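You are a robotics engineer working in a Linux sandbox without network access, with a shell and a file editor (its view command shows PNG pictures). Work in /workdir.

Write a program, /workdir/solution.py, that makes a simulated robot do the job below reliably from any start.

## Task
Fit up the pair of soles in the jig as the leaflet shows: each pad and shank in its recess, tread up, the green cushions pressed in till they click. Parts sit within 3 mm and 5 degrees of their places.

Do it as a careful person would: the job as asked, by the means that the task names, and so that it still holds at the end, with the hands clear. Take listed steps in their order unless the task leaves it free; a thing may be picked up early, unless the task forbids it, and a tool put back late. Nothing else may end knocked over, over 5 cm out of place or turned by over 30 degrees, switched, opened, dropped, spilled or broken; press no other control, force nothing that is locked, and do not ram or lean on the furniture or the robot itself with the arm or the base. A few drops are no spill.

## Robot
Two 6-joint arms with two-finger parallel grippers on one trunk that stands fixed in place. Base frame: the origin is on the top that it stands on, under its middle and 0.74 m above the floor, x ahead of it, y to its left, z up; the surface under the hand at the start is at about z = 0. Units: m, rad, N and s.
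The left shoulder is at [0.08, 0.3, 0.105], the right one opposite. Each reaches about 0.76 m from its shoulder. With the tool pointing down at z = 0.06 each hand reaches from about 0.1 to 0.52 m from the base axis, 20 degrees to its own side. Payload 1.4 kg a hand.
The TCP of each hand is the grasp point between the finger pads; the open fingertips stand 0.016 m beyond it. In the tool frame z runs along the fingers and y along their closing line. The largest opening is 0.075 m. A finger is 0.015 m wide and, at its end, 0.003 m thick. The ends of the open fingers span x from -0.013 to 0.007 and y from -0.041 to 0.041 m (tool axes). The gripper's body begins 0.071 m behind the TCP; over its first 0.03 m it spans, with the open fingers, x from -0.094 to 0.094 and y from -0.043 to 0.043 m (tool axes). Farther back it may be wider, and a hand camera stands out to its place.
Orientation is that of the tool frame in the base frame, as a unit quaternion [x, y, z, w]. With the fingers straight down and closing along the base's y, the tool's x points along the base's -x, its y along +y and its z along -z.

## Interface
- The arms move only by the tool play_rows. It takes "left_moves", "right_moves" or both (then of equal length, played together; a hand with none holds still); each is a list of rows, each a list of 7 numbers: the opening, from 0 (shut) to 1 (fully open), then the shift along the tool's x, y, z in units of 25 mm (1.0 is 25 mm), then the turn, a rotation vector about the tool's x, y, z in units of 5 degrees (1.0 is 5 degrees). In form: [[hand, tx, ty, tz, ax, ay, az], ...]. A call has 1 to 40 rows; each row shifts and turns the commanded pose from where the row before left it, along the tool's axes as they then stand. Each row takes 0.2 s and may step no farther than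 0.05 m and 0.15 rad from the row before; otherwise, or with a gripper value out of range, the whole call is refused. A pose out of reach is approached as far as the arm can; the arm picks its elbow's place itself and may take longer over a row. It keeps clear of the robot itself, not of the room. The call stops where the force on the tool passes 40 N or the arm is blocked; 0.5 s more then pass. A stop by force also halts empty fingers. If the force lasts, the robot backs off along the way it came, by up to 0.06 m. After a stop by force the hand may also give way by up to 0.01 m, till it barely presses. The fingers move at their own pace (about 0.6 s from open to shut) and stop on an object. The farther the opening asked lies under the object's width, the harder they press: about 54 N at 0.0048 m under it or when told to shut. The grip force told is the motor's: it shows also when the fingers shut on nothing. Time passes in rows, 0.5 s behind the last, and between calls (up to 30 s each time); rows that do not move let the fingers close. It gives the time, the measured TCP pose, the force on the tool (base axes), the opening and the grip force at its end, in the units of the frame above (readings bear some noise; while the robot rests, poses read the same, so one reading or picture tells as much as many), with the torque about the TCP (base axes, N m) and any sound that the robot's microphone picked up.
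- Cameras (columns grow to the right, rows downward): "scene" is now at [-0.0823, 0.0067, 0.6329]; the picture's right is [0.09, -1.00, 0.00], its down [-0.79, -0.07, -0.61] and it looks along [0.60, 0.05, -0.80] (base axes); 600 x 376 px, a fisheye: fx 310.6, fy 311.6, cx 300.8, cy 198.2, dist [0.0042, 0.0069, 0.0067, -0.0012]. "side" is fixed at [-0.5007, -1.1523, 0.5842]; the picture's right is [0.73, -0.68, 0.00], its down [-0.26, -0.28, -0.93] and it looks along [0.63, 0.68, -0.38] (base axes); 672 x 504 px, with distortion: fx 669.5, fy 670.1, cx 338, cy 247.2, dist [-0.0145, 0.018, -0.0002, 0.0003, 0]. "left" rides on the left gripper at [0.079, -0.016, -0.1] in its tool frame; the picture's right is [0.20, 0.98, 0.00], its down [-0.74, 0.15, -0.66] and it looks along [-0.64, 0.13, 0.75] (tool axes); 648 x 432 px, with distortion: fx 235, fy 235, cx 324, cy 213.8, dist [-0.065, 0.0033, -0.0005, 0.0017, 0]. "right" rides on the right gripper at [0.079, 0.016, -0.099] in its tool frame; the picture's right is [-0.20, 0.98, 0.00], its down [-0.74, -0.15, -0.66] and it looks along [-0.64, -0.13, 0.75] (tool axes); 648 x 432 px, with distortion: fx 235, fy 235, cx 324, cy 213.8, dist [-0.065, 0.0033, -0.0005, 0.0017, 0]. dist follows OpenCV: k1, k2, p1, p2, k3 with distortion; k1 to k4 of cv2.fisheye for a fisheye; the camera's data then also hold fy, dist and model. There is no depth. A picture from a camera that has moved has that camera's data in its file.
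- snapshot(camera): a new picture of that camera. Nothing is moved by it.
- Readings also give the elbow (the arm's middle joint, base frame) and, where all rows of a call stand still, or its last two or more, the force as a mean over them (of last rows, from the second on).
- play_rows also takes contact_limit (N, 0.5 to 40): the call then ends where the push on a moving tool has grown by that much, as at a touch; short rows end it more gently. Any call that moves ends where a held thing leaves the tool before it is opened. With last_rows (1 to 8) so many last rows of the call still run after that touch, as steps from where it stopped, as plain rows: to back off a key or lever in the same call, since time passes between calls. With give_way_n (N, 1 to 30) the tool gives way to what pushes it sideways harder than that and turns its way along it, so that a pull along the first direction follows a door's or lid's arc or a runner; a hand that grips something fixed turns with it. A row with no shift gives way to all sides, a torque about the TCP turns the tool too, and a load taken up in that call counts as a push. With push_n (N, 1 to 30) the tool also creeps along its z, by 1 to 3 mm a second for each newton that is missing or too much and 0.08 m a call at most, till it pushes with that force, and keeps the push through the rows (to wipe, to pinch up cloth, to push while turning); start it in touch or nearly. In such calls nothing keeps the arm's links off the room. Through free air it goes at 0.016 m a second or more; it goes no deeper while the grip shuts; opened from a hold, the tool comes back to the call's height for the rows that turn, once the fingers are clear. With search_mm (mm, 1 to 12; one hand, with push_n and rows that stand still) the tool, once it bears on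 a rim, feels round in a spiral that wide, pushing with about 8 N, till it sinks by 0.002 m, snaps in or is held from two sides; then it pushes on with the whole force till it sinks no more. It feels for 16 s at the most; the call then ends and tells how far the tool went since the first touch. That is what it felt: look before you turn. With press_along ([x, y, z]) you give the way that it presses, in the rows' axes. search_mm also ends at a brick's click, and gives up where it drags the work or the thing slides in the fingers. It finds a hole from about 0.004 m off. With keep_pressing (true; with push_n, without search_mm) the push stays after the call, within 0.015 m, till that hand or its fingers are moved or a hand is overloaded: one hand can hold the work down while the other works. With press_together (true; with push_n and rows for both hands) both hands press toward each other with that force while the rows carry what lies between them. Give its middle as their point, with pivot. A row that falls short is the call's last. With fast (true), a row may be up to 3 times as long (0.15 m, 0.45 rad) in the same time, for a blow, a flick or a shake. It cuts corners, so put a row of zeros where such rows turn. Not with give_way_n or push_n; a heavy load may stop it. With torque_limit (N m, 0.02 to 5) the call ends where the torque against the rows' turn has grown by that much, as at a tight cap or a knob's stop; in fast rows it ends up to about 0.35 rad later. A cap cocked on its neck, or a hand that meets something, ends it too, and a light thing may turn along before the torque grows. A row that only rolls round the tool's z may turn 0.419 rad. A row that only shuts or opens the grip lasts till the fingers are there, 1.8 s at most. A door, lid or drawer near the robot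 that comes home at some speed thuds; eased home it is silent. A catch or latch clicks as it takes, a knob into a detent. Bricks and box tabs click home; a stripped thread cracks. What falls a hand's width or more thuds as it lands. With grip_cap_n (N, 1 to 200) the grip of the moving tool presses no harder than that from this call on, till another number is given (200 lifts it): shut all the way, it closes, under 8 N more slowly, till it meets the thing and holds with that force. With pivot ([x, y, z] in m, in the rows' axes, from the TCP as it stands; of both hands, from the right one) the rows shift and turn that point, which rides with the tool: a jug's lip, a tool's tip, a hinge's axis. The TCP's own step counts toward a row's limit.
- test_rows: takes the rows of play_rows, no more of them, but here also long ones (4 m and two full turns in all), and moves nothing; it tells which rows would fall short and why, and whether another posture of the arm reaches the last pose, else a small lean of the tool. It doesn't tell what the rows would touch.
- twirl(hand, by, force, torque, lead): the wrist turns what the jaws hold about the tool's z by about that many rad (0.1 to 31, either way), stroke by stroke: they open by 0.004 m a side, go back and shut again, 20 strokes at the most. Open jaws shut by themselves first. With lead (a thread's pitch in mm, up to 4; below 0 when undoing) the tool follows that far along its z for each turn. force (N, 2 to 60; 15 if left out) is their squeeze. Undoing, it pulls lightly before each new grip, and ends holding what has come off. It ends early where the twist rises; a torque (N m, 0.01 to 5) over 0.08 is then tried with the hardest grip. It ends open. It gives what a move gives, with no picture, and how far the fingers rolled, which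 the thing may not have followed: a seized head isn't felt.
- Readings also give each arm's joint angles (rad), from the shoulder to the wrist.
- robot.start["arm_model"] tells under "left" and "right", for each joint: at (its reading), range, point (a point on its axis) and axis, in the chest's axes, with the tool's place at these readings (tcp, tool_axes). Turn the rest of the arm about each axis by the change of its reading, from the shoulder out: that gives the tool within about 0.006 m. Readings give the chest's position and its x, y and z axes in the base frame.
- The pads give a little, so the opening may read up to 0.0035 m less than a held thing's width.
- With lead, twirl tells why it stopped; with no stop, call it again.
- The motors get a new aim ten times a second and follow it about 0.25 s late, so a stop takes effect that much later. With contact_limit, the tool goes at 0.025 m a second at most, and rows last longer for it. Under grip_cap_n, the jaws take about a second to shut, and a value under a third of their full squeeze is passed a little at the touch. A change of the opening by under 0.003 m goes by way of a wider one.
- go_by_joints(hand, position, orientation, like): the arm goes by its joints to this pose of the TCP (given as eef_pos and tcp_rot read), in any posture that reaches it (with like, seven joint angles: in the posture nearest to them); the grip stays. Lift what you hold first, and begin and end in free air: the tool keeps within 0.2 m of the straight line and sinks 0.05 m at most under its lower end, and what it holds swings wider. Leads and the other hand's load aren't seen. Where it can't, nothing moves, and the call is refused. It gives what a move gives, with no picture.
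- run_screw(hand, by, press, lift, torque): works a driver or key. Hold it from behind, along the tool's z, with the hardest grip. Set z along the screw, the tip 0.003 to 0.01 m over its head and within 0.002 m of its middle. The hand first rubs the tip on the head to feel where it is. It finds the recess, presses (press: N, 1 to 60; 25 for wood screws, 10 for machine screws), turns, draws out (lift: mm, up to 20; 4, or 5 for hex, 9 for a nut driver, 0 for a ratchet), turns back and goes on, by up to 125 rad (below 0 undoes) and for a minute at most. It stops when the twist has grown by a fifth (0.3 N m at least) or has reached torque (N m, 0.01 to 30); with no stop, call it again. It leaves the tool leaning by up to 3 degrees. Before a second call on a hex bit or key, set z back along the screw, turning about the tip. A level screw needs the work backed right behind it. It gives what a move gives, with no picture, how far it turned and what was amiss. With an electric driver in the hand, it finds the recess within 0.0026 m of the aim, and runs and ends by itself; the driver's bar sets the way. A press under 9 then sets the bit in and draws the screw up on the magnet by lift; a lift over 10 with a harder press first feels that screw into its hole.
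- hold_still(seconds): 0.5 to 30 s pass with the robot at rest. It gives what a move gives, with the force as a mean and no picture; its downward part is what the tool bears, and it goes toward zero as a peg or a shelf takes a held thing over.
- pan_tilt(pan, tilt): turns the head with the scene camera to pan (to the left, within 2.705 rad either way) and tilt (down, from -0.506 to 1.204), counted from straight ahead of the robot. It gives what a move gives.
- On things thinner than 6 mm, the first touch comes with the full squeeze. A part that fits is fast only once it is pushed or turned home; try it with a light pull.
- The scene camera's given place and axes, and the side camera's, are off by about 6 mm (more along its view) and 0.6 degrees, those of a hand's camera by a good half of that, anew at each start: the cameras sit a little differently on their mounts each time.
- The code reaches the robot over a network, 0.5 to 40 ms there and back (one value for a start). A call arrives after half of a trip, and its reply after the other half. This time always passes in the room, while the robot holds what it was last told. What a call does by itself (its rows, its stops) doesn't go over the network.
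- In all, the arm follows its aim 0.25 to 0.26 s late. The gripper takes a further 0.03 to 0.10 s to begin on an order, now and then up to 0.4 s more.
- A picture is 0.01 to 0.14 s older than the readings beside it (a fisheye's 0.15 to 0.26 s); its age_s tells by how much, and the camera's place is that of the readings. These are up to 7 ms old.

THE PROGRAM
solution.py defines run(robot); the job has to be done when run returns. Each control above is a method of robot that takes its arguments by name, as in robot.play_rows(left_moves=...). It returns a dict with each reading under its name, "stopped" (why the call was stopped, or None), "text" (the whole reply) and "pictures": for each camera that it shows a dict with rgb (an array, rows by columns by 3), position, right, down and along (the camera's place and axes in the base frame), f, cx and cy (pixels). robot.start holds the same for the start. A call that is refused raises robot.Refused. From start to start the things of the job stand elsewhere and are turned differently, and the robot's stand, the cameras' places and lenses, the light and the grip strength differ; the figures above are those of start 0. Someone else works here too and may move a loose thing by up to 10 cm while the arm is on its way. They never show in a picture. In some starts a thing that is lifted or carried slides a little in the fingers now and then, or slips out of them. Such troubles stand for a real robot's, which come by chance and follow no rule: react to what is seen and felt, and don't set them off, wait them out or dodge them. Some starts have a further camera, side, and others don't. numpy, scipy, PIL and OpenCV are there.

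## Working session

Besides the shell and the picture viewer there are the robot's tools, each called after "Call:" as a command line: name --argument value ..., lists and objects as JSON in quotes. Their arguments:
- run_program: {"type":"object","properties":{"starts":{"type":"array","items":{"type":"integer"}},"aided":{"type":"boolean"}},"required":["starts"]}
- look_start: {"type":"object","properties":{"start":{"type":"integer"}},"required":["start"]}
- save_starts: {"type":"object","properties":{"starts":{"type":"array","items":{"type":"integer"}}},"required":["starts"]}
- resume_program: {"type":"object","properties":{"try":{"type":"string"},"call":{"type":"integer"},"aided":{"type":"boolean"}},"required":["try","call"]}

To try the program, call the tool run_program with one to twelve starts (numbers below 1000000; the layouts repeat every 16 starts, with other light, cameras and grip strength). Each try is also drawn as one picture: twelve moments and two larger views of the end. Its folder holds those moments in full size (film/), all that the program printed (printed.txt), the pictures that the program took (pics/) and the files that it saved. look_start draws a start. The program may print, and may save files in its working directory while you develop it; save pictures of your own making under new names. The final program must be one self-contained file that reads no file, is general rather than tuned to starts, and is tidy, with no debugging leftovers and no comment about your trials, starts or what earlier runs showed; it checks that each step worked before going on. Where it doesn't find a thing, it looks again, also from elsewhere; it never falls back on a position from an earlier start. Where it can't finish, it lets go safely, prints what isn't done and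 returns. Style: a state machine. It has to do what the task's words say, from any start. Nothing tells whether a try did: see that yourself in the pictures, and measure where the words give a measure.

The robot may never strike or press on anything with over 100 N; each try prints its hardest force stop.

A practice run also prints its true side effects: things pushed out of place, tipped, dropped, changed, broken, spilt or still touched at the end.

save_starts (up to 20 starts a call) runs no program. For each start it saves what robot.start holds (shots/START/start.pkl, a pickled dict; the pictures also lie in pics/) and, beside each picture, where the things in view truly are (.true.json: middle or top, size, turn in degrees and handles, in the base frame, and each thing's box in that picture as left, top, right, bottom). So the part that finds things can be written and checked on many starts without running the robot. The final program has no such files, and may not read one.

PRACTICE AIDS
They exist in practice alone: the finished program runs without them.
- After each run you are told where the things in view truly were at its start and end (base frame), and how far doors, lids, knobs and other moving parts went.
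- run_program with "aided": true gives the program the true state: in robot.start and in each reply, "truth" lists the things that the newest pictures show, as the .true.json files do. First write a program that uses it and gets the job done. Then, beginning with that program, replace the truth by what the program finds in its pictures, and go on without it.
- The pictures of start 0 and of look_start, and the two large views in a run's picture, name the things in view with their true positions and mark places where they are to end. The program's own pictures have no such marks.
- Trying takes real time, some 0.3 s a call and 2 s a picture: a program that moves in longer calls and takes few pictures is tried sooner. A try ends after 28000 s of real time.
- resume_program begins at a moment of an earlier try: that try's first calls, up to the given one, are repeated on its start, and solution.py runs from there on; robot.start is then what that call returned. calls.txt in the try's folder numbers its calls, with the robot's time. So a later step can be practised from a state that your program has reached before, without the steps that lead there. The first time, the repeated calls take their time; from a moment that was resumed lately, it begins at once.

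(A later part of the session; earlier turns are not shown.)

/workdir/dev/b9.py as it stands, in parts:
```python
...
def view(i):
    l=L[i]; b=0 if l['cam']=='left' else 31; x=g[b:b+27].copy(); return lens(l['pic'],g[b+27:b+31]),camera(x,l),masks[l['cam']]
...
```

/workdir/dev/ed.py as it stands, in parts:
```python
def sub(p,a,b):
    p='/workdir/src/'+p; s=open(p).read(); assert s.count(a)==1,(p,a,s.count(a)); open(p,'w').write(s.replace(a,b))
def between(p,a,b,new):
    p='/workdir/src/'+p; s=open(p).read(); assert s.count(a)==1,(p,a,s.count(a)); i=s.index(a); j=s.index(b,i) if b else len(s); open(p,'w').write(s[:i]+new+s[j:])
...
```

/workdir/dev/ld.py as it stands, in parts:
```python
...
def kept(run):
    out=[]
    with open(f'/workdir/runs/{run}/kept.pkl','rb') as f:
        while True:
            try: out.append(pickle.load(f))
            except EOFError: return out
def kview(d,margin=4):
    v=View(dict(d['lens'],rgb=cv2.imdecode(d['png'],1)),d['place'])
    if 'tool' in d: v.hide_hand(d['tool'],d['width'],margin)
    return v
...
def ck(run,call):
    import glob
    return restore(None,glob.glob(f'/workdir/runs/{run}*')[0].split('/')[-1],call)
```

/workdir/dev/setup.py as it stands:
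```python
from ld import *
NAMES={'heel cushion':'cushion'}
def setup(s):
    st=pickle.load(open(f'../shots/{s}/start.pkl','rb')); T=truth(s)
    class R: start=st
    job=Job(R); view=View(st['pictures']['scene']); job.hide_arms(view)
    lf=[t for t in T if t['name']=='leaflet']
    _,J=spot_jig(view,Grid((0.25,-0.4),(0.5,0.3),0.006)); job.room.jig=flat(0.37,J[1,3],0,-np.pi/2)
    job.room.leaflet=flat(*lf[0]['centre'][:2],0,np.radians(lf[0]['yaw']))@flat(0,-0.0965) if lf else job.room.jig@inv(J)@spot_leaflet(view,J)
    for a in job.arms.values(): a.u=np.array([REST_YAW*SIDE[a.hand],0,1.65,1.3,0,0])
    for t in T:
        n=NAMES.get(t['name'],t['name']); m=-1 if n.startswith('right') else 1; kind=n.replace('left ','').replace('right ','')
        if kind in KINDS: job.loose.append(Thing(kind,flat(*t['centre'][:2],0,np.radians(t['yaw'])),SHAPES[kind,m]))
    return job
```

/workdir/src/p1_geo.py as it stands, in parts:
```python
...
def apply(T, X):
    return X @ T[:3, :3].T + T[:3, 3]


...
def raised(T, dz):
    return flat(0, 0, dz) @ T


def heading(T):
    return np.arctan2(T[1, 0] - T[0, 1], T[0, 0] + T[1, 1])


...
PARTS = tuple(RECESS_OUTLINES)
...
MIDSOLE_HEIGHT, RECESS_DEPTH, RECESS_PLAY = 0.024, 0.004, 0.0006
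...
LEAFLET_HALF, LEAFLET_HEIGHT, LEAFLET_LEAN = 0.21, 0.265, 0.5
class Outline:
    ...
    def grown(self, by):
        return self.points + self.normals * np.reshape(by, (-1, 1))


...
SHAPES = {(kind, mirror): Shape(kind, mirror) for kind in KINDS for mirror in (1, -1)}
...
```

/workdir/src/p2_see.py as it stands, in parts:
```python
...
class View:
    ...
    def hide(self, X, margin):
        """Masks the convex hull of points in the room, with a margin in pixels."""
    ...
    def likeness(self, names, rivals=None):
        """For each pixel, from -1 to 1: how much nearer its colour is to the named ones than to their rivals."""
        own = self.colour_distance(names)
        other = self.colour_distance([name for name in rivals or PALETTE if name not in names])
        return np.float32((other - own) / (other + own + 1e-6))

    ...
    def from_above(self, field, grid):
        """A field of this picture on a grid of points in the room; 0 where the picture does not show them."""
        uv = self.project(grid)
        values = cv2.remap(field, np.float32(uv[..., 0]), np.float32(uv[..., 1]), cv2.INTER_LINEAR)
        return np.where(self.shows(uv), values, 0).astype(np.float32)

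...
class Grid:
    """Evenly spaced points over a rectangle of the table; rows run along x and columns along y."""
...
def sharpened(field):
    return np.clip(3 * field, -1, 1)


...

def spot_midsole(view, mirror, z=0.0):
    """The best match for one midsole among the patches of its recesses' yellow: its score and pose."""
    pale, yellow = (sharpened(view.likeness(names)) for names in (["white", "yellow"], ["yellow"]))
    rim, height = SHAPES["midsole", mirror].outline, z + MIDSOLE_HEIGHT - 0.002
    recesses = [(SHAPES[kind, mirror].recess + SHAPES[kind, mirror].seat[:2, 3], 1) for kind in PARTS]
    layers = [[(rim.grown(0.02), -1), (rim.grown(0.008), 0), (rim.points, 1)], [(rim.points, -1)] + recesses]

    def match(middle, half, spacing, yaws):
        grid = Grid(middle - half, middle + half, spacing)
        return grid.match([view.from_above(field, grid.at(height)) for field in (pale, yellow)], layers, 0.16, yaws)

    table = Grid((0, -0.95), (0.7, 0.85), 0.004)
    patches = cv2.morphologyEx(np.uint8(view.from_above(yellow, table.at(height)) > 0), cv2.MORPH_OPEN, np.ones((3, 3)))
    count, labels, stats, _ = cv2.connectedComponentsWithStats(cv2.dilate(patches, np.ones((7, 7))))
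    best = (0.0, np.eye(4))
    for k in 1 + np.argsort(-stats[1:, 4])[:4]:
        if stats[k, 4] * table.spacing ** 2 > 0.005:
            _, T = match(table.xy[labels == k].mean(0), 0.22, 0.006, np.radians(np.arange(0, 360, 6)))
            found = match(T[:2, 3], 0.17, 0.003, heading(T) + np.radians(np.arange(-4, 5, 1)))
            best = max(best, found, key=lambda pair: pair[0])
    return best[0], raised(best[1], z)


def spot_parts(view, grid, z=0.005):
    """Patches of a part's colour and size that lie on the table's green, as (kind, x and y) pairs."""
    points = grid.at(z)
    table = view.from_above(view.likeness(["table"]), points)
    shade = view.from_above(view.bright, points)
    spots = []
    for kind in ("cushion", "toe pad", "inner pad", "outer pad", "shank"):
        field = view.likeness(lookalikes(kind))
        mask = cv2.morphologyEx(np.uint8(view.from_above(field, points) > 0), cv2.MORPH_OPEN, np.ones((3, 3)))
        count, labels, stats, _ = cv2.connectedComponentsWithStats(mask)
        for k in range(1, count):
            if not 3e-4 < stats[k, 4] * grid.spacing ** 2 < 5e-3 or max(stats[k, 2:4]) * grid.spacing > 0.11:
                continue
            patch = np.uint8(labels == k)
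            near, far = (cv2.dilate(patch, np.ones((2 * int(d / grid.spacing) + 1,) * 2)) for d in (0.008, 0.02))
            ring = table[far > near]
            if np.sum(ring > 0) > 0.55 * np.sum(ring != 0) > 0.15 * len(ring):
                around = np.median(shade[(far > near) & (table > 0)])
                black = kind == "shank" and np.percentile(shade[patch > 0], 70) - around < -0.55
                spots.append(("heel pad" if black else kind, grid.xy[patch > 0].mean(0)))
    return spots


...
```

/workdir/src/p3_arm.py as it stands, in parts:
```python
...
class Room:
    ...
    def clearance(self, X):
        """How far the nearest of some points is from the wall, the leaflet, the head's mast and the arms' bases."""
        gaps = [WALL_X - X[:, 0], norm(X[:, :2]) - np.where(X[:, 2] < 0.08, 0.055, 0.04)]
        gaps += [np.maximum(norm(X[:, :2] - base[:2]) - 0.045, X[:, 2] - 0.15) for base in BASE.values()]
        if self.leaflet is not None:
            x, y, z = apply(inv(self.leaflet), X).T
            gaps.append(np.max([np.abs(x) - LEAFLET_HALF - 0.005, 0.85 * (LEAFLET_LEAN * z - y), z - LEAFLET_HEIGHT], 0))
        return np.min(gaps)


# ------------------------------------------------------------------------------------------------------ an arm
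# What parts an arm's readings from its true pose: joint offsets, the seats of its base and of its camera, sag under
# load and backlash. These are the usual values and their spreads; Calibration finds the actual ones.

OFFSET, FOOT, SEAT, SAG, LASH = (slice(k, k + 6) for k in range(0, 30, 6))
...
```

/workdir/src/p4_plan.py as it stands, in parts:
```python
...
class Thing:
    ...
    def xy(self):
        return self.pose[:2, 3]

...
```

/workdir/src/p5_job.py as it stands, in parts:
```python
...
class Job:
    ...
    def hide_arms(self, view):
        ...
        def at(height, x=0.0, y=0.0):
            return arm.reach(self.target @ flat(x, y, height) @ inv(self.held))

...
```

```bash
cd /workdir; sed -n 300,600p src/p5_job.py; cat dev/ed.py dev/ld.py
```

```text
        self.room.leaflet = self.room.jig @ inv(fit.pose) @ self.room.leaflet if leaflet is None else leaflet
        self.calibrated = True
        return "choose"

    def choose(self):
        """Takes up the nearest item of the first stage that is not yet done."""
        if not self.calibrated:
            return "locate"
        for thing in self.seated.values():
            if thing.kind == "cushion" and not thing.clicked and thing.presses < 3:
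                self.thing = thing
                return "press"
        kinds, self.thing = self.wanted(), None
        if not kinds:
            return "finish" if self.inspected else "inspect"
        at_hand = [thing for thing in self.loose if not thing.missing]
        things = ([t for t in at_hand if t.kind in kinds]
                  or [t for t in at_hand if t.shape is None and t.kind in COLOUR and COLOUR[t.kind] in DARK
                      and any(COLOUR.get(kind) in DARK for kind in kinds)])
        if not things:
            return "survey" if self.surveys < MOST_SURVEYS and self.vain_surveys < 6 else "finish"
        self.thing = min(things, key=lambda t: norm(t.xy - self.arm.tool[:2, 3]) + 2 * t.on_table + t.setbacks // 2)
        return "find"

    def survey(self):
        """Looks for loose things with the head camera and, where that was in vain, with the hand cameras."""
        self.surveys, self.vain_surveys = self.surveys + 1, self.vain_surveys + 1
        if self.vain_surveys % 2:
            for arm in self.arms.values():
                if arm.q[0] * SIDE[arm.hand] < 2.1:
                    arm.park()
            for pan in (0.0, 0.55, -0.55):
                view = self.head_view(pan)
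                self.hide_arms(view)
                self.take_stock(view, TABLE)
            return "choose"
        known = len(self.loose)
        for x, y in itertools.product((0.13, 0.36, 0.58), (-0.5, -0.24, 0.24, 0.5)):
            point = np.array([x, self.room.jig[1, 3] + y, 0])
            self.take_stock(self.hand_view(point, 0.27, self.vain_surveys // 4), Grid(point[:2] - 0.2, point[:2] + 0.2, 0.002))
            if len(self.loose) > known:
                break
        return "choose"

    def find(self):
        """Takes a close look at the chosen item and at what lies around it."""
        thing = self.thing
        for attempt, farther in enumerate((1, 1.4, 1)):
            view = self.hand_view(thing.top, farther * look_distance(thing), attempt + thing.misses)
            found = self.recognise(view, thing)
            if found:
                break
        self.take_stock(view, Grid(thing.xy - 0.13, thing.xy + 0.13, 0.002))
        if not found:
            thing.missing, thing.misses = True, thing.misses + 1
            return "choose"
        for other in self.loose:
            if other.shape is None and not other.misses and norm(other.xy - thing.xy) < 0.1:
                self.recognise(view, other)
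        return "plan" if thing.kind in self.wanted() and thing in self.loose else "choose"

    def plan(self):
        """Settles which sole the item is for, how to grip it and where to take it."""
        thing = self.thing
        if thing.kind not in HANDED:
            thing.shape = min(self.open_seats([thing.kind]), key=lambda shape: norm(self.place_of(shape)[:2, 3] - thing.xy))
        if (thing.kind, thing.shape.mirror) in self.seated:
            thing.shape, thing.missing = None, True
            raise Setback(f"the place of this {thing.kind} is taken")
        place, plan = self.place_of(thing.shape), (None, None)
        for turn in np.radians([0, 45, -45, 90]) if thing.kind == "cushion" else [None]:
            if turn is not None:
                thing.pose = flat(*thing.pose[:3, 3], heading(place) + turn)
            plan = plan_move(self.arms, thing, place, self.relief())
            if plan[0] is not None:
                break
        self.grasp, self.target = plan
        log("plan", thing.shape.name, self.grasp and (self.grasp.arm.hand, np.degrees(self.grasp.tilt).round(), self.target is place, self.target[:2, 3]))  #DEV
        return "fetch" if self.grasp is None else "pick"

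    def has_moved(self):
        """Looks at the item from just above it, and tells whether it is no longer where the plan needs it."""
        thing, expected, shape = self.thing, self.thing.pose, self.thing.shape
        if not self.recognise(self.arm.look(), thing) or thing.shape is not shape:
            return True
        if thing.kind == "cushion":
            thing.pose = flat(*thing.pose[:3, 3], heading(expected))
        moved = gap(expected, thing.pose)
        return norm(moved[:3]) > 0.012 or norm(moved[3:]) > 0.12

    def fetch(self):
        """Pushes an item that cannot be gripped where it lies, with the shut fingertips behind it."""
        thing = self.thing
        arm, tool, shift = plan_push(self.arms, thing, self.relief())
        log("push", arm.hand, shift, arm.solve(tool), tru(thing.kind, thing.xy))  #DEV
        self.use(arm)
        arm.opening, planned = 0.0, thing.xy
        self.come_above(hover(tool, 0.035))
        if self.has_moved():
            return "find"
        tool = flat(*(thing.xy - planned)) @ tool
        if arm.solve(tool) is None:
            return "plan"
        arm.follow(arm.line(hover(tool, 0.015)) + [arm.reach(hover(tool, d)) for d in (0.01, 0.006, 0.003, 0)])
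        log("   down", ((arm.tool - tool)[:3, 3] * 1e3).round(1), tru(thing.kind, thing.xy))  #DEV
        tool = flat(*shift) @ tool
        arm.glide(tool, 0.005)
        log("   pushed", ((arm.tool - tool)[:3, 3] * 1e3).round(1), tru(thing.kind, thing.xy))  #DEV
        arm.follow([arm.reach(hover(tool, d)) for d in (0.005, 0.01, 0.02, 0.035)])
        thing.pose = flat(*shift) @ thing.pose
        return "find"

    def pick(self):
        """Grips the item, lifts it and sees how it sits in the fingers."""
        thing, grasp, arm = self.thing, self.grasp, self.grasp.arm
        self.use(arm)
        arm.opening = grasp.opening / FULL_OPENING
        self.come_above(hover(thing.pose @ grasp.tool, 0.035))
        if self.has_moved():
            return "find"
        tool, to_place = thing.pose @ grasp.tool, self.target[2, 3] > 0.005
        tolerance = 0.0013 if to_place and thing.kind != "midsole" else 0.0022
        arm.follow(arm.line(hover(tool, 0.015)) + [arm.reach(hover(tool, d)) for d in (0.008, 0.003, 0.001)])
        for attempt in range(4):
            if attempt:
                arm.grip(arm.width + 0.008)
            arm.settle(tool, across=0.0025, height=0.7 * tolerance, turn=0.02, tries=4)
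            arm.grip(0.0)
            log("   width %.1f of %.1f" % (arm.width * 1e3, grasp.width * 1e3), (gap(tool, arm.tool) * 1e3).round(1))  #DEV
            if abs(arm.width - grasp.width + 0.0015) > (0.008 if grasp.rough else 0.005):
                arm.grip(grasp.opening)
                raise Setback(f"the fingers missed the {thing.kind}")
            if abs(arm.tool[2, 3] - tool[2, 3]) < tolerance:
                break
        self.held = inv(arm.tool) @ thing.pose
        arm.load, thing.moves = apply(self.held, thing.shape.hull()), thing.moves + 1
        arm.glide(hover(arm.tool, 0.03))
        if not self.see_held() and to_place and thing.moves < 4:
            raise Setback(f"the {thing.kind} does not sit in the fingers as it should")
        return "place" if to_place else "set_down"

    def see_held(self):
        """Notes how the item sits in the fingers; tells whether that could be seen."""
        arm, thing, view = self.arm, self.thing, self.arm.look()
        expected, fits = arm.tool @ self.held, []
        for slide, turn in itertools.product((0, 0.007, -0.007, 0.014, -0.014), (0, 0.2, -0.2)):
            thing.pose = flat(*(slide * arm.tool[:2, 0])) @ expected @ flat(0, 0, 0, turn)
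            fit = self.refit(view, thing, (7, 5, 3, 2, 2))
            moved = gap(expected, fit.pose)
            fits.append((fit.support - 8 * norm(moved[:3]) - 0.2 * norm(moved[3:]), fit))
            if fit.support > 0.75:
                break
        fit = max(fits, key=lambda pair: pair[0])[1]
        log("   held", round(fit.support, 2), round(fit.seen, 2), len(fits), (gap(expected, fit.pose) * 1e3).round(1), tru(thing.kind, thing.xy), expected[2, 3])  #DEV
        thing.pose = fit.pose if fit.support > 0.45 else expected
        self.held = inv(arm.tool) @ thing.pose
        arm.load = apply(self.held, thing.shape.hull())
        return fit.support > 0.45

    def set_aside(self):
        """Chooses a free spot on the table for the held item."""
        arm, xy = self.arm, self.arm.tool[:2, 3]
        relief = self.relief()
        costs = ((awkwardness(arm, T @ inv(self.held), arm.width + 0.016, relief), T)
                 for T in relief.free_places(self.thing.shape, xy, xy))
        options = list(itertools.islice((option for option in costs if np.isfinite(option[0])), 60))
        if not options:
            raise Setback(f"there is no room to put the {self.thing.kind} down")
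        self.target = min(options, key=lambda option: option[0])[1]
        return "set_down"

    def set_down(self):
        """Puts the held item on the table, to be gripped anew."""
        arm, thing = self.arm, self.thing
        self.carry_to(raised(self.target, 0.02))
        arm.glide(raised(self.target, -0.002) @ inv(self.held), 0.008)
        T = arm.tool @ self.held
        log("   down at", T[:3, 3])  #DEV
        if T[2, 3] > 0.0055:
            self.loose.append(Thing("toe pad", flat(*T[:2, 3]), missing=True))
            raise Setback(f"something lies where the {thing.kind} was to be put down")
        thing.pose = flat(*T[:2, 3], 0, heading(T))
        self.let_go(0.016)
        return "find"

    def place(self):
        """Puts the held item into its pocket or recess."""
        arm, thing, shape = self.arm, self.thing, self.thing.shape
        self.carry_to(raised(self.target, 0.02))
        clicks = arm.clicks
        if shape.kind == "midsole":
            self.see_held()
            self.aim_again()
            self.rock_in()
        else:
            leads = [lead for _, lead in rank_leads(arm, shape, self.held, arm.width, self.target)]
            for lead in (3 * leads[:2])[:3]:
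                if self.aim_again() is None:
                    raise Setback(f"the recess of the {shape.name} was not seen")
                self.lead_in(lead)
                miss = self.aim_again()
                log("TRIAL", shape.name, round(np.degrees(lead)), None if miss is None else (miss * 1e3).round(1), tru(thing.kind, self.target[:2, 3]))  #DEV
                if not self.holding():
                    raise Setback(f"the {shape.name} is no longer in the fingers")
                sunk = miss is not None and miss[2] < 0.0021 and norm(miss[:2]) < (0.0045 if miss[2] < 0.001 else 0.0025)
                if sunk or arm.clicks > clicks:
                    break
                arm.glide(raised(self.target, 0.018) @ inv(self.held), 0.005)
            else:
                raise Setback(f"the {shape.name} did not go into its recess")
        self.let_go(0.008)
        thing.clicked, thing.presses = shape.kind == "cushion" and arm.clicks > clicks, 0
        self.loose.remove(thing)
        thing.pose, self.seated[shape.kind, shape.mirror] = self.place_of(shape), thing
        self.vain_surveys, self.inspected = 0, False
        return "check"

    def check(self):
        """Sees whether the item just let go lies in its place."""
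        if not self.thing.clicked:
            self.confirm(self.thing, self.arm.look())
        return "choose"

    def press(self):
        """Presses a cushion with the shut fingertips, harder and harder, until it clicks."""
        thing = self.thing
        thing.presses += 1
        arm = min(self.arms.values(), key=lambda arm: norm(thing.xy - BASE[arm.hand][:2]) - 0.1 * (arm is self.arm))
        self.use(arm)
        arm.opening = 0.0
        tool = fingertips_on(arm, thing.top, 0.19)
        self.come_above(hover(tool, 0.035))
        place = self.sight_place(arm.look(), thing.shape, thing.pose, thing.pose)
        if place is not None:
            tool = flat(*(place[:3, 3] - thing.pose[:3, 3])) @ tool
        arm.follow(arm.line(hover(tool, 0.012)) + [arm.reach(hover(tool, d)) for d in (0.008, 0.005, 0.004)])
        arm.settle(hover(tool, 0.004), across=0.002, height=0.002, turn=0.05, tries=2)
        clicks = arm.clicks
        for force in (5, 10, 16, 23, 30):
            reply = arm.follow([arm.pushing(tool, -(force - less) * UP) for less in (4, 2, 0, 0)])
            log("   press", force, reply[arm.hand + "_ft_force"], (gap(tool, arm.tool) * 1e3).round(1), tru(thing.kind, thing.xy))  #DEV
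            thing.clicked = arm.clicks > clicks
            if thing.clicked:
                break
        arm.follow([arm.pushing(tool, -force * k * UP) for k in (0.7, 0.4, 0.15, 0)]
                   + [arm.reach(hover(tool, d)) for d in (0.005, 0.015, 0.03)])
        return "choose" if thing.clicked else "check"

    def inspect(self):
        """Goes over all parts once more, since later work may have upset them."""
        view = None
        for thing in sorted(self.seated.values(), key=lambda t: (t.shape.mirror, t.xy[0])):
            if thing.kind not in ("midsole", "cushion") and (view is None or not self.sits(view, thing)):
                view = self.hand_view(thing.top + [0.03, 0, 0], 0.22)
                if not self.confirm(thing, view):
                    return "choose"
        self.inspected = True
        return "choose"

    def recover(self):
        """Gets the hand clear after a setback, and keeps track of what it held."""
        arm = self.arm
        if self.held is not None and not self.holding():
            T = arm.tool @ self.held
            self.thing.pose = self.lying_at(T[:2, 3], heading(T))
            arm.load, self.held = np.zeros((0, 3)), None
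        arm.follow(arm.leg(arm.q, arm.lifted(arm.q, TRAVEL_HEIGHT), 0.0))
        if self.held is None and self.thing is not None and self.thing.setbacks > 1:
            arm.rest()
        return "set_aside" if self.held is not None else "choose"

    def finish(self):
        """Puts down what is still held, takes the hands clear and tells what is not done."""
        steps = [self.set_aside, self.set_down] if self.holding() else []
        for action in steps + [self.arm.rest] + [arm.rest for arm in self.arms.values() if arm is not self.arm]:
            try:
                action()
            except (Setback, self.robot.Refused) as trouble:
                print(f"finish: {trouble}")
        undone = [f"{shape.name} not in place" for shape in self.open_seats(KINDS)]
        undone += [f"{t.shape.name} not clicked in" for t in self.seated.values() if t.kind == "cushion" and not t.clicked]
        print("not done: " + ", ".join(undone) if undone else "both soles are fitted up")
        log("END", undone)  #DEV


def look_distance(thing):
    return 0.27 if thing.kind == "midsole" else 0.19


def run(robot):
    Job(robot).run()
def sub(p,a,b):
    p='/workdir/src/'+p; s=open(p).read(); assert s.count(a)==1,(p,a,s.count(a)); open(p,'w').write(s.replace(a,b))
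def between(p,a,b,new):
    p='/workdir/src/'+p; s=open(p).read(); assert s.count(a)==1,(p,a,s.count(a)); i=s.index(a); j=s.index(b,i) if b else len(s); open(p,'w').write(s[:i]+new+s[j:])
G,S,A,P,J='p1_geo.py','p2_see.py','p3_arm.py','p4_plan.py','p5_job.py'
import glob,pickle,sys,time
from util import *
for _f in sorted(glob.glob('/workdir/src/p[0-9]*.py')): exec(compile(open(_f).read(),_f,'exec'),globals())
from lay import truth
def draw(view,X,col=(255,0,255),im=None,k=1):
    im=np.array(view.lens['rgb']) if im is None else im
    for u,v in view.project(X): cv2.circle(im,(int((u+.5)*k*16-8),int((v+.5)*k*16-8)),10,col,-1,shift=4)
    return im
def tpose(t): return flat(t['centre'][0],t['centre'][1],t['foot_top_z'][0],np.radians(t['yaw']))
exec(open('/workdir/src/d0_head.py').read()); keep=lambda *a:None
def kept(run):
    out=[]
    with open(f'/workdir/runs/{run}/kept.pkl','rb') as f:
        while True:
            try: out.append(pickle.load(f))
            except EOFError: return out
def kview(d,margin=4):
    v=View(dict(d['lens'],rgb=cv2.imdecode(d['png'],1)),d['place'])
    if 'tool' in d: v.hide_hand(d['tool'],d['width'],margin)
    return v
log=lambda *a:print(*a)

def moves(run):
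    out=[]
    with open(glob.glob(f'/workdir/runs/{run}*/moves.pkl')[0],'rb') as f:
        while True:
            try: out.append(pickle.load(f))
            except EOFError: return out
def ck(run,call):
    import glob
    return restore(None,glob.glob(f'/workdir/runs/{run}*')[0].split('/')[-1],call)
```

```bash
cd /workdir; cp -r src src_bak4; ls runs | tail -8; cat dev/w11.py dev/sh.py; grep -n "pic 13[2-9]" -A3 runs/023_start28/log.txt | head -60
```

```text
022_start0
022_start12
022_start2
022_start3
023_start20
023_start22
023_start24
023_start28
from ld import *
def crop(v,X,pts=None,half=45,k=4,im=None):
    c=v.project(X).mean(0).astype(int); im=np.array(v.lens['rgb']) if im is None else im
    if im.ndim==2: im=cv2.cvtColor(np.uint8(np.clip(im*127+128,0,255)),cv2.COLOR_GRAY2RGB)
    big=cv2.resize(im,None,fx=k,fy=k,interpolation=cv2.INTER_CUBIC)
    if pts is not None: big=draw(v,pts,im=big,k=k)
    return big[max(0,(c[1]-36)*k):(c[1]+36)*k,max(0,(c[0]-half)*k):(c[0]+half)*k]
if __name__=='__main__':
  K=kept(sys.argv[1]); kind=sys.argv[2]; xy=np.array([float(sys.argv[3]),float(sys.argv[4])])
  ims=[]
  for i in map(int,sys.argv[5:]):
    v=kview(K[i]); sh,fit=identify_part(v,kind,xy); print(sh.name,fit.support,fit.pose[:3,3],np.degrees(heading(fit.pose)),[ (t['name'],t['centre'],t['yaw'],t['tilt']) for t in K[i]['truth'] if norm(np.array(t['centre'][:2])-xy)<0.03])
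    X=apply(fit.pose,sh.silhouette(apply(inv(fit.pose),v.place[:3,3]))[0])
    ims+=[crop(v,X),crop(v,X,X),crop(v,X,X,im=v.part_field(sh.kind))]
  montage(ims,3,'/workdir/v/a.png',1)
from ld import *
import glob
run=glob.glob(f'/workdir/runs/{sys.argv[1]}*')[0].split('/')[-1]
K=kept(run); idx=[int(a) for a in sys.argv[2:]]
montage([kview(K[k]).lens['rgb'] for k in idx],2 if len(idx)<=4 else 3,'/workdir/v/a.png',1.2 if len(idx)<=4 else 0.9,labels=idx)
639:[1034.4]    pic 132 check
640-[1034.4]    place 0.92 0.81 [-1.7 -0.   0.  -0.2  0.  11.7]
641-[1034.4]    sits left toe pad 1.4 1.0 ([0.472, -0.322, 0.036], -90.0, 0, [0.03, 0.041])
642-[1034.4] CK 576 choose left toe pad
--
644:[1039.3]    pic 133 find
645-[1039.3]    match left heel pad 0.86 1.0 [ 0.4497 -0.791   0.    ] -163.9 [    2.4     0.7     0.     -0.     -0.  -2860.8]
646-[1039.3] CK 578 plan left heel pad
647-[1039.3] plan left heel pad ('right', np.float64(-42.0), False, array([ 0.34, -0.54]))
--
649:[1046.1]    pic 134 pick
650-[1046.1]    match left heel pad 0.64 1.0 [ 0.4513 -0.7882  0.    ] -175.2 [  -2.3   -2.2   -0.     0.    -0.  -197.9]
651-[1046.1]    match left heel pad 0.66 1.0 [ 0.4459 -0.7898 -0.    ] -151.8 [  3.3  -2.2  -0.   -0.    0.  211.6]
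652-[1046.1] CK 581 find left heel pad
653:[1051.7]    pic 135 find
654-[1051.7]    match left heel pad 0.82 1.0 [ 0.4492 -0.7909  0.    ] -163.0 [  -2.4    2.6    0.    -0.    -0.  -195.1]
655-[1051.7] CK 584 plan left heel pad
656-[1051.7] plan left heel pad ('right', np.float64(-42.0), False, array([ 0.34, -0.54]))
--
658:[1058.5]    pic 136 pick
659-[1058.5]    match left heel pad 0.68 1.0 [ 0.451  -0.7891  0.    ] -174.4 [  -2.2   -1.3    0.     0.    -0.  -199.5]
660-[1058.5] CK 587 find left heel pad
661:[1063.7]    pic 137 find
662-[1063.7]    match left heel pad 0.85 1.0 [ 0.449  -0.7908  0.    ] -163.1 [  2.1   1.6   0.    0.    0.  197.7]
663-[1063.7] CK 590 plan left heel pad
664-[1063.7] plan left heel pad ('right', np.float64(-42.0), False, array([ 0.34, -0.54]))
--
666:[1070.3]    pic 138 pick
667-[1070.3]    match left heel pad 0.66 1.0 [ 0.4511 -0.7893  0.    ] -174.9 [  -2.5   -0.9   -0.     0.    -0.  -205.9]
668-[1070.3] CK 593 find left heel pad
669:[1075.8]    pic 139 find
670-[1075.8]    match left heel pad 0.83 1.0 [ 0.4488 -0.7907  0.    ] -163.1 [  2.4   1.2  -0.   -0.   -0.  205. ]
671-[1075.8] CK 596 plan left heel pad
672-[1075.8] plan left heel pad ('right', np.float64(-42.0), False, array([ 0.34, -0.54]))
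```

```bash
cd /workdir/dev; python w11.py 023_start28 "heel pad" 0.45 -0.79 133 134 136
```

```text
left heel pad 0.8566052832868252 [ 0.4496 -0.791   0.    ] -163.5381876939246 [('heel pad', [0.447, -0.792, 0.006], -164.0, 0)]
left heel pad 0.648728325855478 [ 0.4457 -0.79    0.    ] -151.00098035606047 [('heel pad', [0.447, -0.792, 0.006], -164.0, 0)]
left heel pad 0.6767028396673448 [ 0.4511 -0.7891  0.    ] -175.03625706353915 [('heel pad', [0.447, -0.792, 0.006], -164.0, 0)]
```

View /workdir/v/a.png

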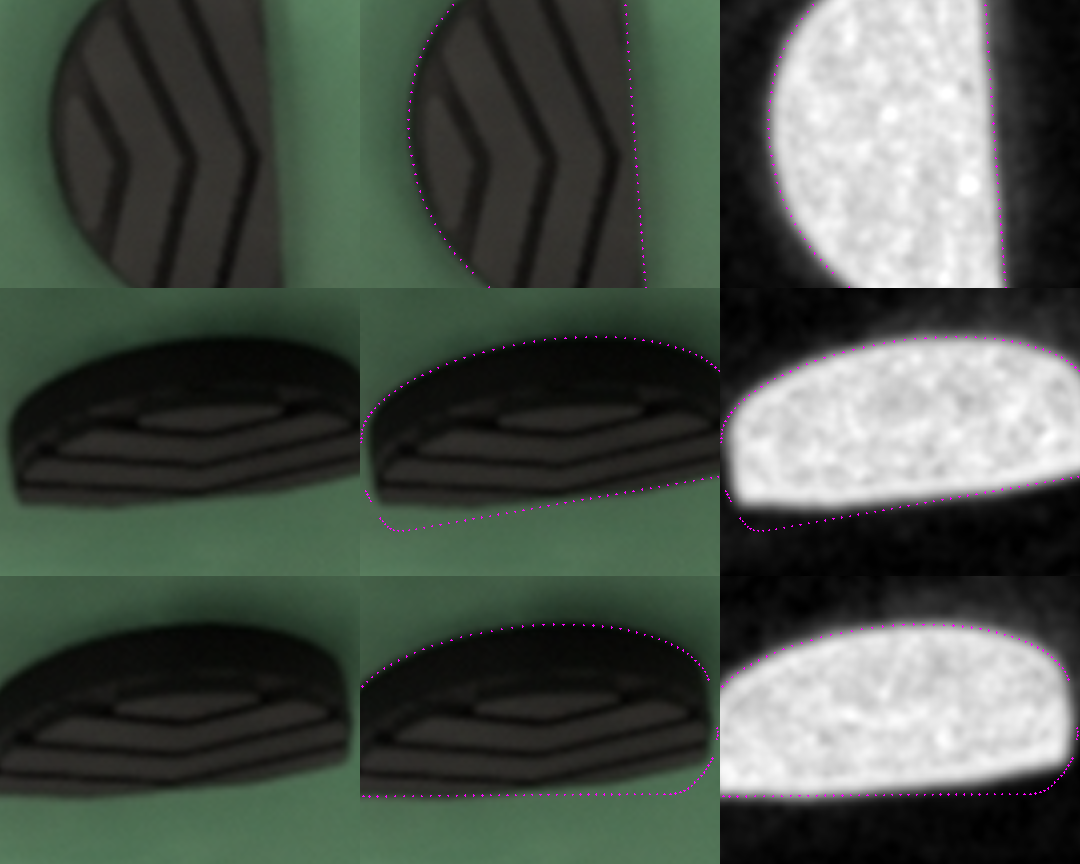

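```bash
cd /workdir/dev; cat > x1.py <<'EOF'
from ed import *
between(S,'def spot_midsole(view, mirror, z=0.0):','def spot_parts(','''def spot_midsoles(view, z=0.0):
    """Matches of either midsole on the large patches of their recesses' yellow, as (score, shape, pose), best first."""
    pale, yellow = (sharpened(view.likeness(names)) for names in (["white", "yellow"], ["yellow"]))
    height = z + MIDSOLE_HEIGHT - 0.002

    def match(shape, middle, half, spacing, yaws):
        rim, grid = shape.outline, Grid(middle - half, middle + half, spacing)
        recesses = [(SHAPES[kind, shape.mirror].recess + SHAPES[kind, shape.mirror].seat[:2, 3], 1) for kind in PARTS]
        layers = [[(rim.grown(0.02), -1), (rim.grown(0.008), 0), (rim.points, 1)], [(rim.points, -1)] + recesses]
        return grid.match([view.from_above(field, grid.at(height)) for field in (pale, yellow)], layers, 0.16, yaws)

    table, spots = Grid((0, -0.95), (0.7, 0.85), 0.004), []
    patches = cv2.morphologyEx(np.uint8(view.from_above(yellow, table.at(height)) > 0), cv2.MORPH_OPEN, np.ones((3, 3)))
    count, labels, stats, _ = cv2.connectedComponentsWithStats(cv2.dilate(patches, np.ones((7, 7))))
    for k, mirror in itertools.product(1 + np.argsort(-stats[1:, 4])[:4], (1, -1)):
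        if stats[k, 4] * table.spacing ** 2 > 0.004:
            shape = SHAPES["midsole", mirror]
            _, T = match(shape, table.xy[labels == k].mean(0), 0.22, 0.006, np.radians(np.arange(0, 360, 6)))
            score, T = match(shape, T[:2, 3], 0.17, 0.003, heading(T) + np.radians(np.arange(-4, 5, 1)))
            spots.append((score, shape, raised(T, z)))
    return sorted(spots, key=lambda spot: -spot[0])


''')
sub(A,'''        return np.min(gaps)

''','''        return np.min(gaps)

    def hide_leaflet(self, view):
        x, z = Grid((-LEAFLET_HALF, 0), (LEAFLET_HALF + 0.01, LEAFLET_HEIGHT), 0.02).xy.reshape(-1, 2).T
        view.hide(apply(self.leaflet, np.column_stack([x, LEAFLET_LEAN * z, z])), 1)

''')
EOF
python x1.py; cat > t_mid.py <<'EOF'
from ld import *
import glob
for run in sys.argv[1:]:
  for r in sorted(glob.glob(f'/workdir/runs/{run}*')):
    r=r.split('/')[-1]
    try: K=kept(r)
    except Exception as e: continue
    cks=sorted(int(f.split('/')[-1][:-4]) for f in glob.glob(f'/workdir/runs/{r}/ck/*.pkl'))
    job=None
    for c in cks:
        j,st=ck(r,c)
        if st=='find': job=j; break
    if job is None: continue
    n=0
    for i,d in enumerate(K):
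        if d['tag']=='survey' and n<3 or d['tag']=='find' and n<5:
            n+=1; v=kview(d)
            if 'tool' not in d: job.hide_arms(v)
            job.room.hide_leaflet(v)
            t=time.time(); sp=spot_midsoles(v); t=time.time()-t
            tr=[(x['name'],np.round(x['centre'][:2],2).tolist()) for x in (d['truth'] or []) if 'midsole' in x['name']]
            print(r,i,d['tag'],'%.1fs'%t,[(round(s,2),sh.name[0],T[:2,3].round(2).tolist()) for s,sh,T in sp],tr)
EOF
python t_mid.py 023 022
```

```text
023_start20 26 survey 3.8s [(0.79, 'r', [0.34, -0.03]), (0.63, 'l', [0.34, -0.02]), (0.4, 'l', [0.16, -0.47]), (0.39, 'r', [0.16, -0.46])] [('right midsole', [0.34, -0.03]), ('left midsole', [0.16, -0.47])]
023_start20 27 survey 3.6s [(0.8, 'r', [0.34, -0.03]), (0.63, 'l', [0.34, -0.02]), (0.4, 'l', [0.16, -0.47]), (0.39, 'r', [0.16, -0.46])] [('right midsole', [0.34, -0.03]), ('left midsole', [0.16, -0.47])]
023_start20 28 survey 3.6s [(0.8, 'r', [0.34, -0.03]), (0.63, 'l', [0.34, -0.02]), (0.38, 'l', [0.16, -0.47]), (0.37, 'r', [0.16, -0.46])] [('right midsole', [0.34, -0.03]), ('left midsole', [0.16, -0.47])]
023_start20 29 find 2.0s [(0.85, 'r', [0.34, -0.03]), (0.66, 'l', [0.34, -0.03])] [('right midsole', [0.34, -0.03]), ('left midsole', [0.16, -0.47])]
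023_start20 30 find 1.9s [(0.84, 'r', [0.34, -0.03]), (0.66, 'l', [0.34, -0.02])] [('right midsole', [0.34, -0.03]), ('left midsole', [0.16, -0.47])]
023_start22 26 survey 3.6s [(0.75, 'r', [0.41, -0.08]), (0.59, 'l', [0.41, -0.09]), (0.44, 'l', [0.16, -0.48]), (0.43, 'r', [0.17, -0.47])] [('right midsole', [0.41, -0.08]), ('left midsole', [0.16, -0.48])]
023_start22 27 survey 3.6s [(0.77, 'r', [0.41, -0.08]), (0.59, 'l', [0.41, -0.09]), (0.39, 'l', [0.17, -0.48]), (0.39, 'r', [0.17, -0.47])] [('right midsole', [0.41, -0.08]), ('left midsole', [0.16, -0.48])]
023_start22 28 survey 3.6s [(0.75, 'r', [0.41, -0.08]), (0.59, 'l', [0.4, -0.09]), (0.42, 'l', [0.16, -0.48]), (0.42, 'r', [0.16, -0.47])] [('right midsole', [0.41, -0.08]), ('left midsole', [0.16, -0.48])]
023_start22 29 find 1.9s [(0.85, 'r', [0.41, -0.08]), (0.66, 'l', [0.41, -0.09])] [('right midsole', [0.41, -0.08]), ('left midsole', [0.16, -0.48])]
023_start22 30 find 2.0s [(0.78, 'r', [0.41, -0.09]), (0.61, 'l', [0.4, -0.09])] [('right midsole', [0.41, -0.08]), ('left midsole', [0.16, -0.48])]
023_start24 26 survey 3.6s [(0.81, 'l', [0.33, -0.15]), (0.77, 'r', [0.38, 0.27]), (0.63, 'r', [0.33, -0.15]), (0.62, 'l', [0.38, 0.27])] [('right midsole', [0.38, 0.27]), ('left midsole', [0.33, -0.15])]
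023_start24 27 survey 3.6s [(0.81, 'l', [0.33, -0.15]), (0.78, 'r', [0.38, 0.27]), (0.64, 'r', [0.33, -0.15]), (0.62, 'l', [0.38, 0.27])] [('right midsole', [0.38, 0.27]), ('left midsole', [0.33, -0.15])]
023_start24 28 survey 3.6s [(0.8, 'l', [0.33, -0.15]), (0.78, 'r', [0.38, 0.27]), (0.63, 'r', [0.33, -0.15]), (0.62, 'l', [0.38, 0.27])] [('right midsole', [0.38, 0.27]), ('left midsole', [0.33, -0.15])]
023_start24 29 find 2.0s [(0.85, 'l', [0.33, -0.15]), (0.66, 'r', [0.33, -0.15])] [('right midsole', [0.38, 0.27]), ('left midsole', [0.33, -0.15])]
023_start24 32 find 6.0s [(0.67, 'r', [0.38, 0.27]), (0.63, 'l', [0.16, -0.16]), (0.63, 'l', [0.16, -0.16]), (0.55, 'l', [0.38, 0.28]), (0.49, 'r', [0.15, -0.17]), (0.49, 'r', [0.15, -0.17])] [('right midsole', [0.38, 0.27]), ('left midsole', [0.16, -0.16])]
023_start28 26 survey 3.9s [(0.82, 'r', [0.29, -0.06]), (0.75, 'l', [0.37, -0.47]), (0.65, 'l', [0.29, -0.05]), (0.6, 'r', [0.37, -0.48])] [('right midsole', [0.29, -0.06]), ('left midsole', [0.37, -0.47])]
023_start28 27 survey 4.0s [(0.82, 'r', [0.29, -0.06]), (0.77, 'l', [0.37, -0.47]), (0.65, 'l', [0.29, -0.05]), (0.62, 'r', [0.37, -0.48])] [('right midsole', [0.29, -0.06]), ('left midsole', [0.37, -0.47])]
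023_start28 28 survey 4.2s [(0.82, 'r', [0.29, -0.06]), (0.76, 'l', [0.37, -0.47]), (0.65, 'l', [0.29, -0.05]), (0.61, 'r', [0.37, -0.48])] [('right midsole', [0.29, -0.06]), ('left midsole', [0.37, -0.47])]
023_start28 29 find 1.9s [(0.8, 'l', [0.37, -0.47]), (0.64, 'r', [0.36, -0.48])] [('right midsole', [0.29, -0.06]), ('left midsole', [0.37, -0.47])]
023_start28 35 find 1.8s [(0.84, 'r', [0.29, -0.06]), (0.65, 'l', [0.29, -0.05])] [('right midsole', [0.29, -0.06]), ('left midsole', [0.37, -0.32])]
022_start0 26 survey 3.7s [(0.78, 'r', [0.37, 0.14]), (0.74, 'l', [0.39, -0.37]), (0.62, 'l', [0.38, 0.14]), (0.59, 'r', [0.39, -0.38])] [('right midsole', [0.37, 0.14]), ('left midsole', [0.39, -0.37])]
022_start0 27 survey 3.7s [(0.78, 'r', [0.37, 0.14]), (0.75, 'l', [0.39, -0.37]), (0.62, 'l', [0.38, 0.14]), (0.6, 'r', [0.39, -0.38])] [('right midsole', [0.37, 0.14]), ('left midsole', [0.39, -0.37])]
022_start0 28 survey 3.5s [(0.79, 'r', [0.37, 0.14]), (0.74, 'l', [0.39, -0.37]), (0.63, 'l', [0.38, 0.14]), (0.6, 'r', [0.39, -0.38])] [('right midsole', [0.37, 0.14]), ('left midsole', [0.39, -0.37])]
022_start0 29 find 1.8s [(0.84, 'l', [0.39, -0.37]), (0.66, 'r', [0.39, -0.38])] [('right midsole', [0.37, 0.14]), ('left midsole', [0.39, -0.37])]
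022_start0 35 find 1.8s [(0.82, 'r', [0.37, 0.13]), (0.64, 'l', [0.38, 0.14])] [('right midsole', [0.37, 0.14]), ('left midsole', [0.37, -0.23])]
022_start12 26 survey 3.4s [(0.81, 'r', [0.29, -0.06]), (0.77, 'l', [0.37, -0.47]), (0.64, 'l', [0.29, -0.05]), (0.61, 'r', [0.37, -0.48])] [('right midsole', [0.29, -0.06]), ('left midsole', [0.37, -0.47])]
022_start12 27 survey 3.5s [(0.82, 'r', [0.29, -0.06]), (0.78, 'l', [0.37, -0.47]), (0.65, 'l', [0.29, -0.05]), (0.62, 'r', [0.37, -0.48])] [('right midsole', [0.29, -0.06]), ('left midsole', [0.37, -0.47])]
022_start12 28 survey 3.9s [(0.81, 'r', [0.29, -0.06]), (0.76, 'l', [0.36, -0.47]), (0.65, 'l', [0.29, -0.05]), (0.61, 'r', [0.36, -0.48])] [('right midsole', [0.29, -0.06]), ('left midsole', [0.37, -0.47])]
022_start12 29 find 1.9s [(0.8, 'l', [0.37, -0.47]), (0.64, 'r', [0.37, -0.48])] [('right midsole', [0.29, -0.06]), ('left midsole', [0.37, -0.47])]
022_start12 35 find 1.7s [(0.83, 'r', [0.29, -0.06]), (0.65, 'l', [0.29, -0.05])] [('right midsole', [0.29, -0.06]), ('left midsole', [0.37, -0.33])]
022_start2 26 survey 3.4s [(0.77, 'l', [0.35, -0.26]), (0.76, 'r', [0.37, 0.13]), (0.62, 'l', [0.37, 0.13]), (0.61, 'r', [0.35, -0.26])] [('right midsole', [0.37, 0.12]), ('left midsole', [0.35, -0.26])]
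022_start2 27 survey 3.4s [(0.78, 'l', [0.35, -0.26]), (0.77, 'r', [0.37, 0.12]), (0.61, 'l', [0.37, 0.13]), (0.61, 'r', [0.35, -0.26])] [('right midsole', [0.37, 0.12]), ('left midsole', [0.35, -0.26])]
022_start2 28 survey 3.5s [(0.78, 'l', [0.36, -0.27]), (0.77, 'r', [0.37, 0.12]), (0.62, 'l', [0.37, 0.13]), (0.62, 'r', [0.36, -0.26])] [('right midsole', [0.37, 0.12]), ('left midsole', [0.35, -0.26])]
022_start2 29 find 1.8s [(0.84, 'l', [0.35, -0.26]), (0.65, 'r', [0.35, -0.26])] [('right midsole', [0.37, 0.12]), ('left midsole', [0.35, -0.26])]
022_start2 31 find 1.8s [(0.83, 'l', [0.29, -0.3]), (0.65, 'r', [0.29, -0.3])] [('right midsole', [0.37, 0.12]), ('left midsole', [0.29, -0.3])]
022_start3 26 survey 5.1s [(0.8, 'l', [0.24, -0.05]), (0.76, 'r', [0.28, 0.31]), (0.64, 'r', [0.23, -0.05]), (0.6, 'l', [0.28, 0.31]), (0.1, 'l', [0.37, -1.0]), (0.1, 'r', [0.37, -1.0])] [('right midsole', [0.28, 0.31]), ('left midsole', [0.24, -0.05])]
022_start3 27 survey 3.4s [(0.81, 'l', [0.24, -0.05]), (0.77, 'r', [0.28, 0.31]), (0.64, 'r', [0.24, -0.05]), (0.6, 'l', [0.28, 0.32])] [('right midsole', [0.28, 0.31]), ('left midsole', [0.24, -0.05])]
022_start3 28 survey 3.5s [(0.8, 'l', [0.24, -0.05]), (0.76, 'r', [0.27, 0.31]), (0.64, 'r', [0.24, -0.05]), (0.6, 'l', [0.27, 0.31])] [('right midsole', [0.28, 0.31]), ('left midsole', [0.24, -0.05])]
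022_start3 29 find 1.8s [(0.82, 'l', [0.24, -0.05]), (0.64, 'r', [0.24, -0.05])] [('right midsole', [0.28, 0.31]), ('left midsole', [0.24, -0.05])]
022_start3 35 find 1.8s [(0.74, 'r', [0.27, 0.31]), (0.55, 'l', [0.27, 0.31])] [('right midsole', [0.28, 0.31]), ('left midsole', [0.37, 0.07])]
```

```bash
cd /workdir/dev; grep -h '!!' ../runs/023_start24/log.txt | sort | cut -c10-260 | sort | uniq -c | sort -rn | head; cat t_plan.py; grep -h '!!' ../runs/02[0-3]*/log.txt | cut -c10-200 | sed 's/[0-9.]\+/N/g' | sort | uniq -c | sort -rn | head -20
```

```text
      6 !! None ["right hand out of reach, approached as far as the arm can: row 1 (row 1: the arm would meet the robot's body; short by 0.015 m and 0.035 rad)"]
      4 !! None ["right hand out of reach, approached as far as the arm can: row 1 (row 1: the arm would meet the robot's body; short by 0.01 m and 0.017 rad)"]
      4 !! None ["right hand out of reach, approached as far as the arm can: row 1 (row 1: the arm would meet the robot's body; short by 0.008 m and 0.017 rad)"]
      3 !! None ["right hand out of reach, approached as far as the arm can: row 1 (row 1: the arm would meet the robot's body; short by 0.006 m and 0.017 rad)"]
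      2 !! None ['heard: snap']
      2 !! None ["right hand out of reach, approached as far as the arm can: row 2 (row 2: the arm would meet the robot's body; short by 0.012 m and 0.0 rad)"]
      2 !! None ["right hand out of reach, approached as far as the arm can: row 1 (row 1: the arm would meet the robot's body; short by 0.016 m and 0.035 rad)"]
      2 !! None ["right hand out of reach, approached as far as the arm can: row 1 (row 1: the arm would meet the robot's body; short by 0.012 m and 0.035 rad)"]
      2 !! None ["right hand out of reach, approached as far as the arm can: row 1 (row 1: the arm would meet the robot's body; short by 0.005 m and 0.017 rad)"]
      1 !! None ["right hand out of reach, approached as far as the arm can: row 2 (row 2: the arm would meet the robot's body; short by 0.011 m and 0.0 rad)"]
from setup import *
import ld
S=[int(a) for a in sys.argv[1:]] or range(16)
NAMES={'heel cushion':'cushion'}
for s in S:
    job=setup(s)
    print(s,'jig',job.room.jig[:2,3],np.degrees(heading(job.room.jig)).round()); out=[]
    ld.log=lambda *a:None; log=ld.log
    for thing in sorted(job.loose,key=lambda t:KINDS.index(t.kind)):
        job.thing=thing; txt=''; t0=time.time(); x0=thing.xy.round(2)
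        nv=len(viewpoints(job.arms,thing.top,look_distance(thing)))
        for n in range(8):
            try:
                state=job.plan()
                if state=='fetch':
                    arm,tool,shift=plan_push(job.arms,thing,job.relief()); thing.pose=flat(*shift)@thing.pose; txt+=' DRAG(%s %.2f t%.2f)'%(arm.hand[0],norm(shift),np.arccos(-tool[2,2])); continue
            except Setback as e: txt+=' !!!'+str(e); break
            g=job.grasp; txt+=' %s%d%s'%(g.arm.hand[0],round(np.degrees(g.tilt)),'R'*g.rough); thing.pose=job.target; thing.moves+=1
            if job.target[2,3]>0.005:
                if thing.kind!='midsole': L=rank_leads(g.arm,thing.shape,inv(g.tool),g.width,job.target); txt+=' m%.1f/%d'%(L[0][0]*1e3,len(L))
                break
        job.loose.remove(thing); job.seated[thing.kind,thing.shape.mirror]=thing; thing.pose=job.place_of(thing.shape)
        out.append('%s%s v%d%s %ds'%(thing.kind[:3],x0 if 'DRAG' in txt or '!' in txt else '',nv,txt,time.time()-t0))
    print('   ',' | '.join(out),flush=True)
     30 !! None ["right hand out of reach, approached as far as the arm can: row N (row N: the arm would meet the robot's body; short by N m and N rad)"]
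     13 !! None ['heard: snap']
```

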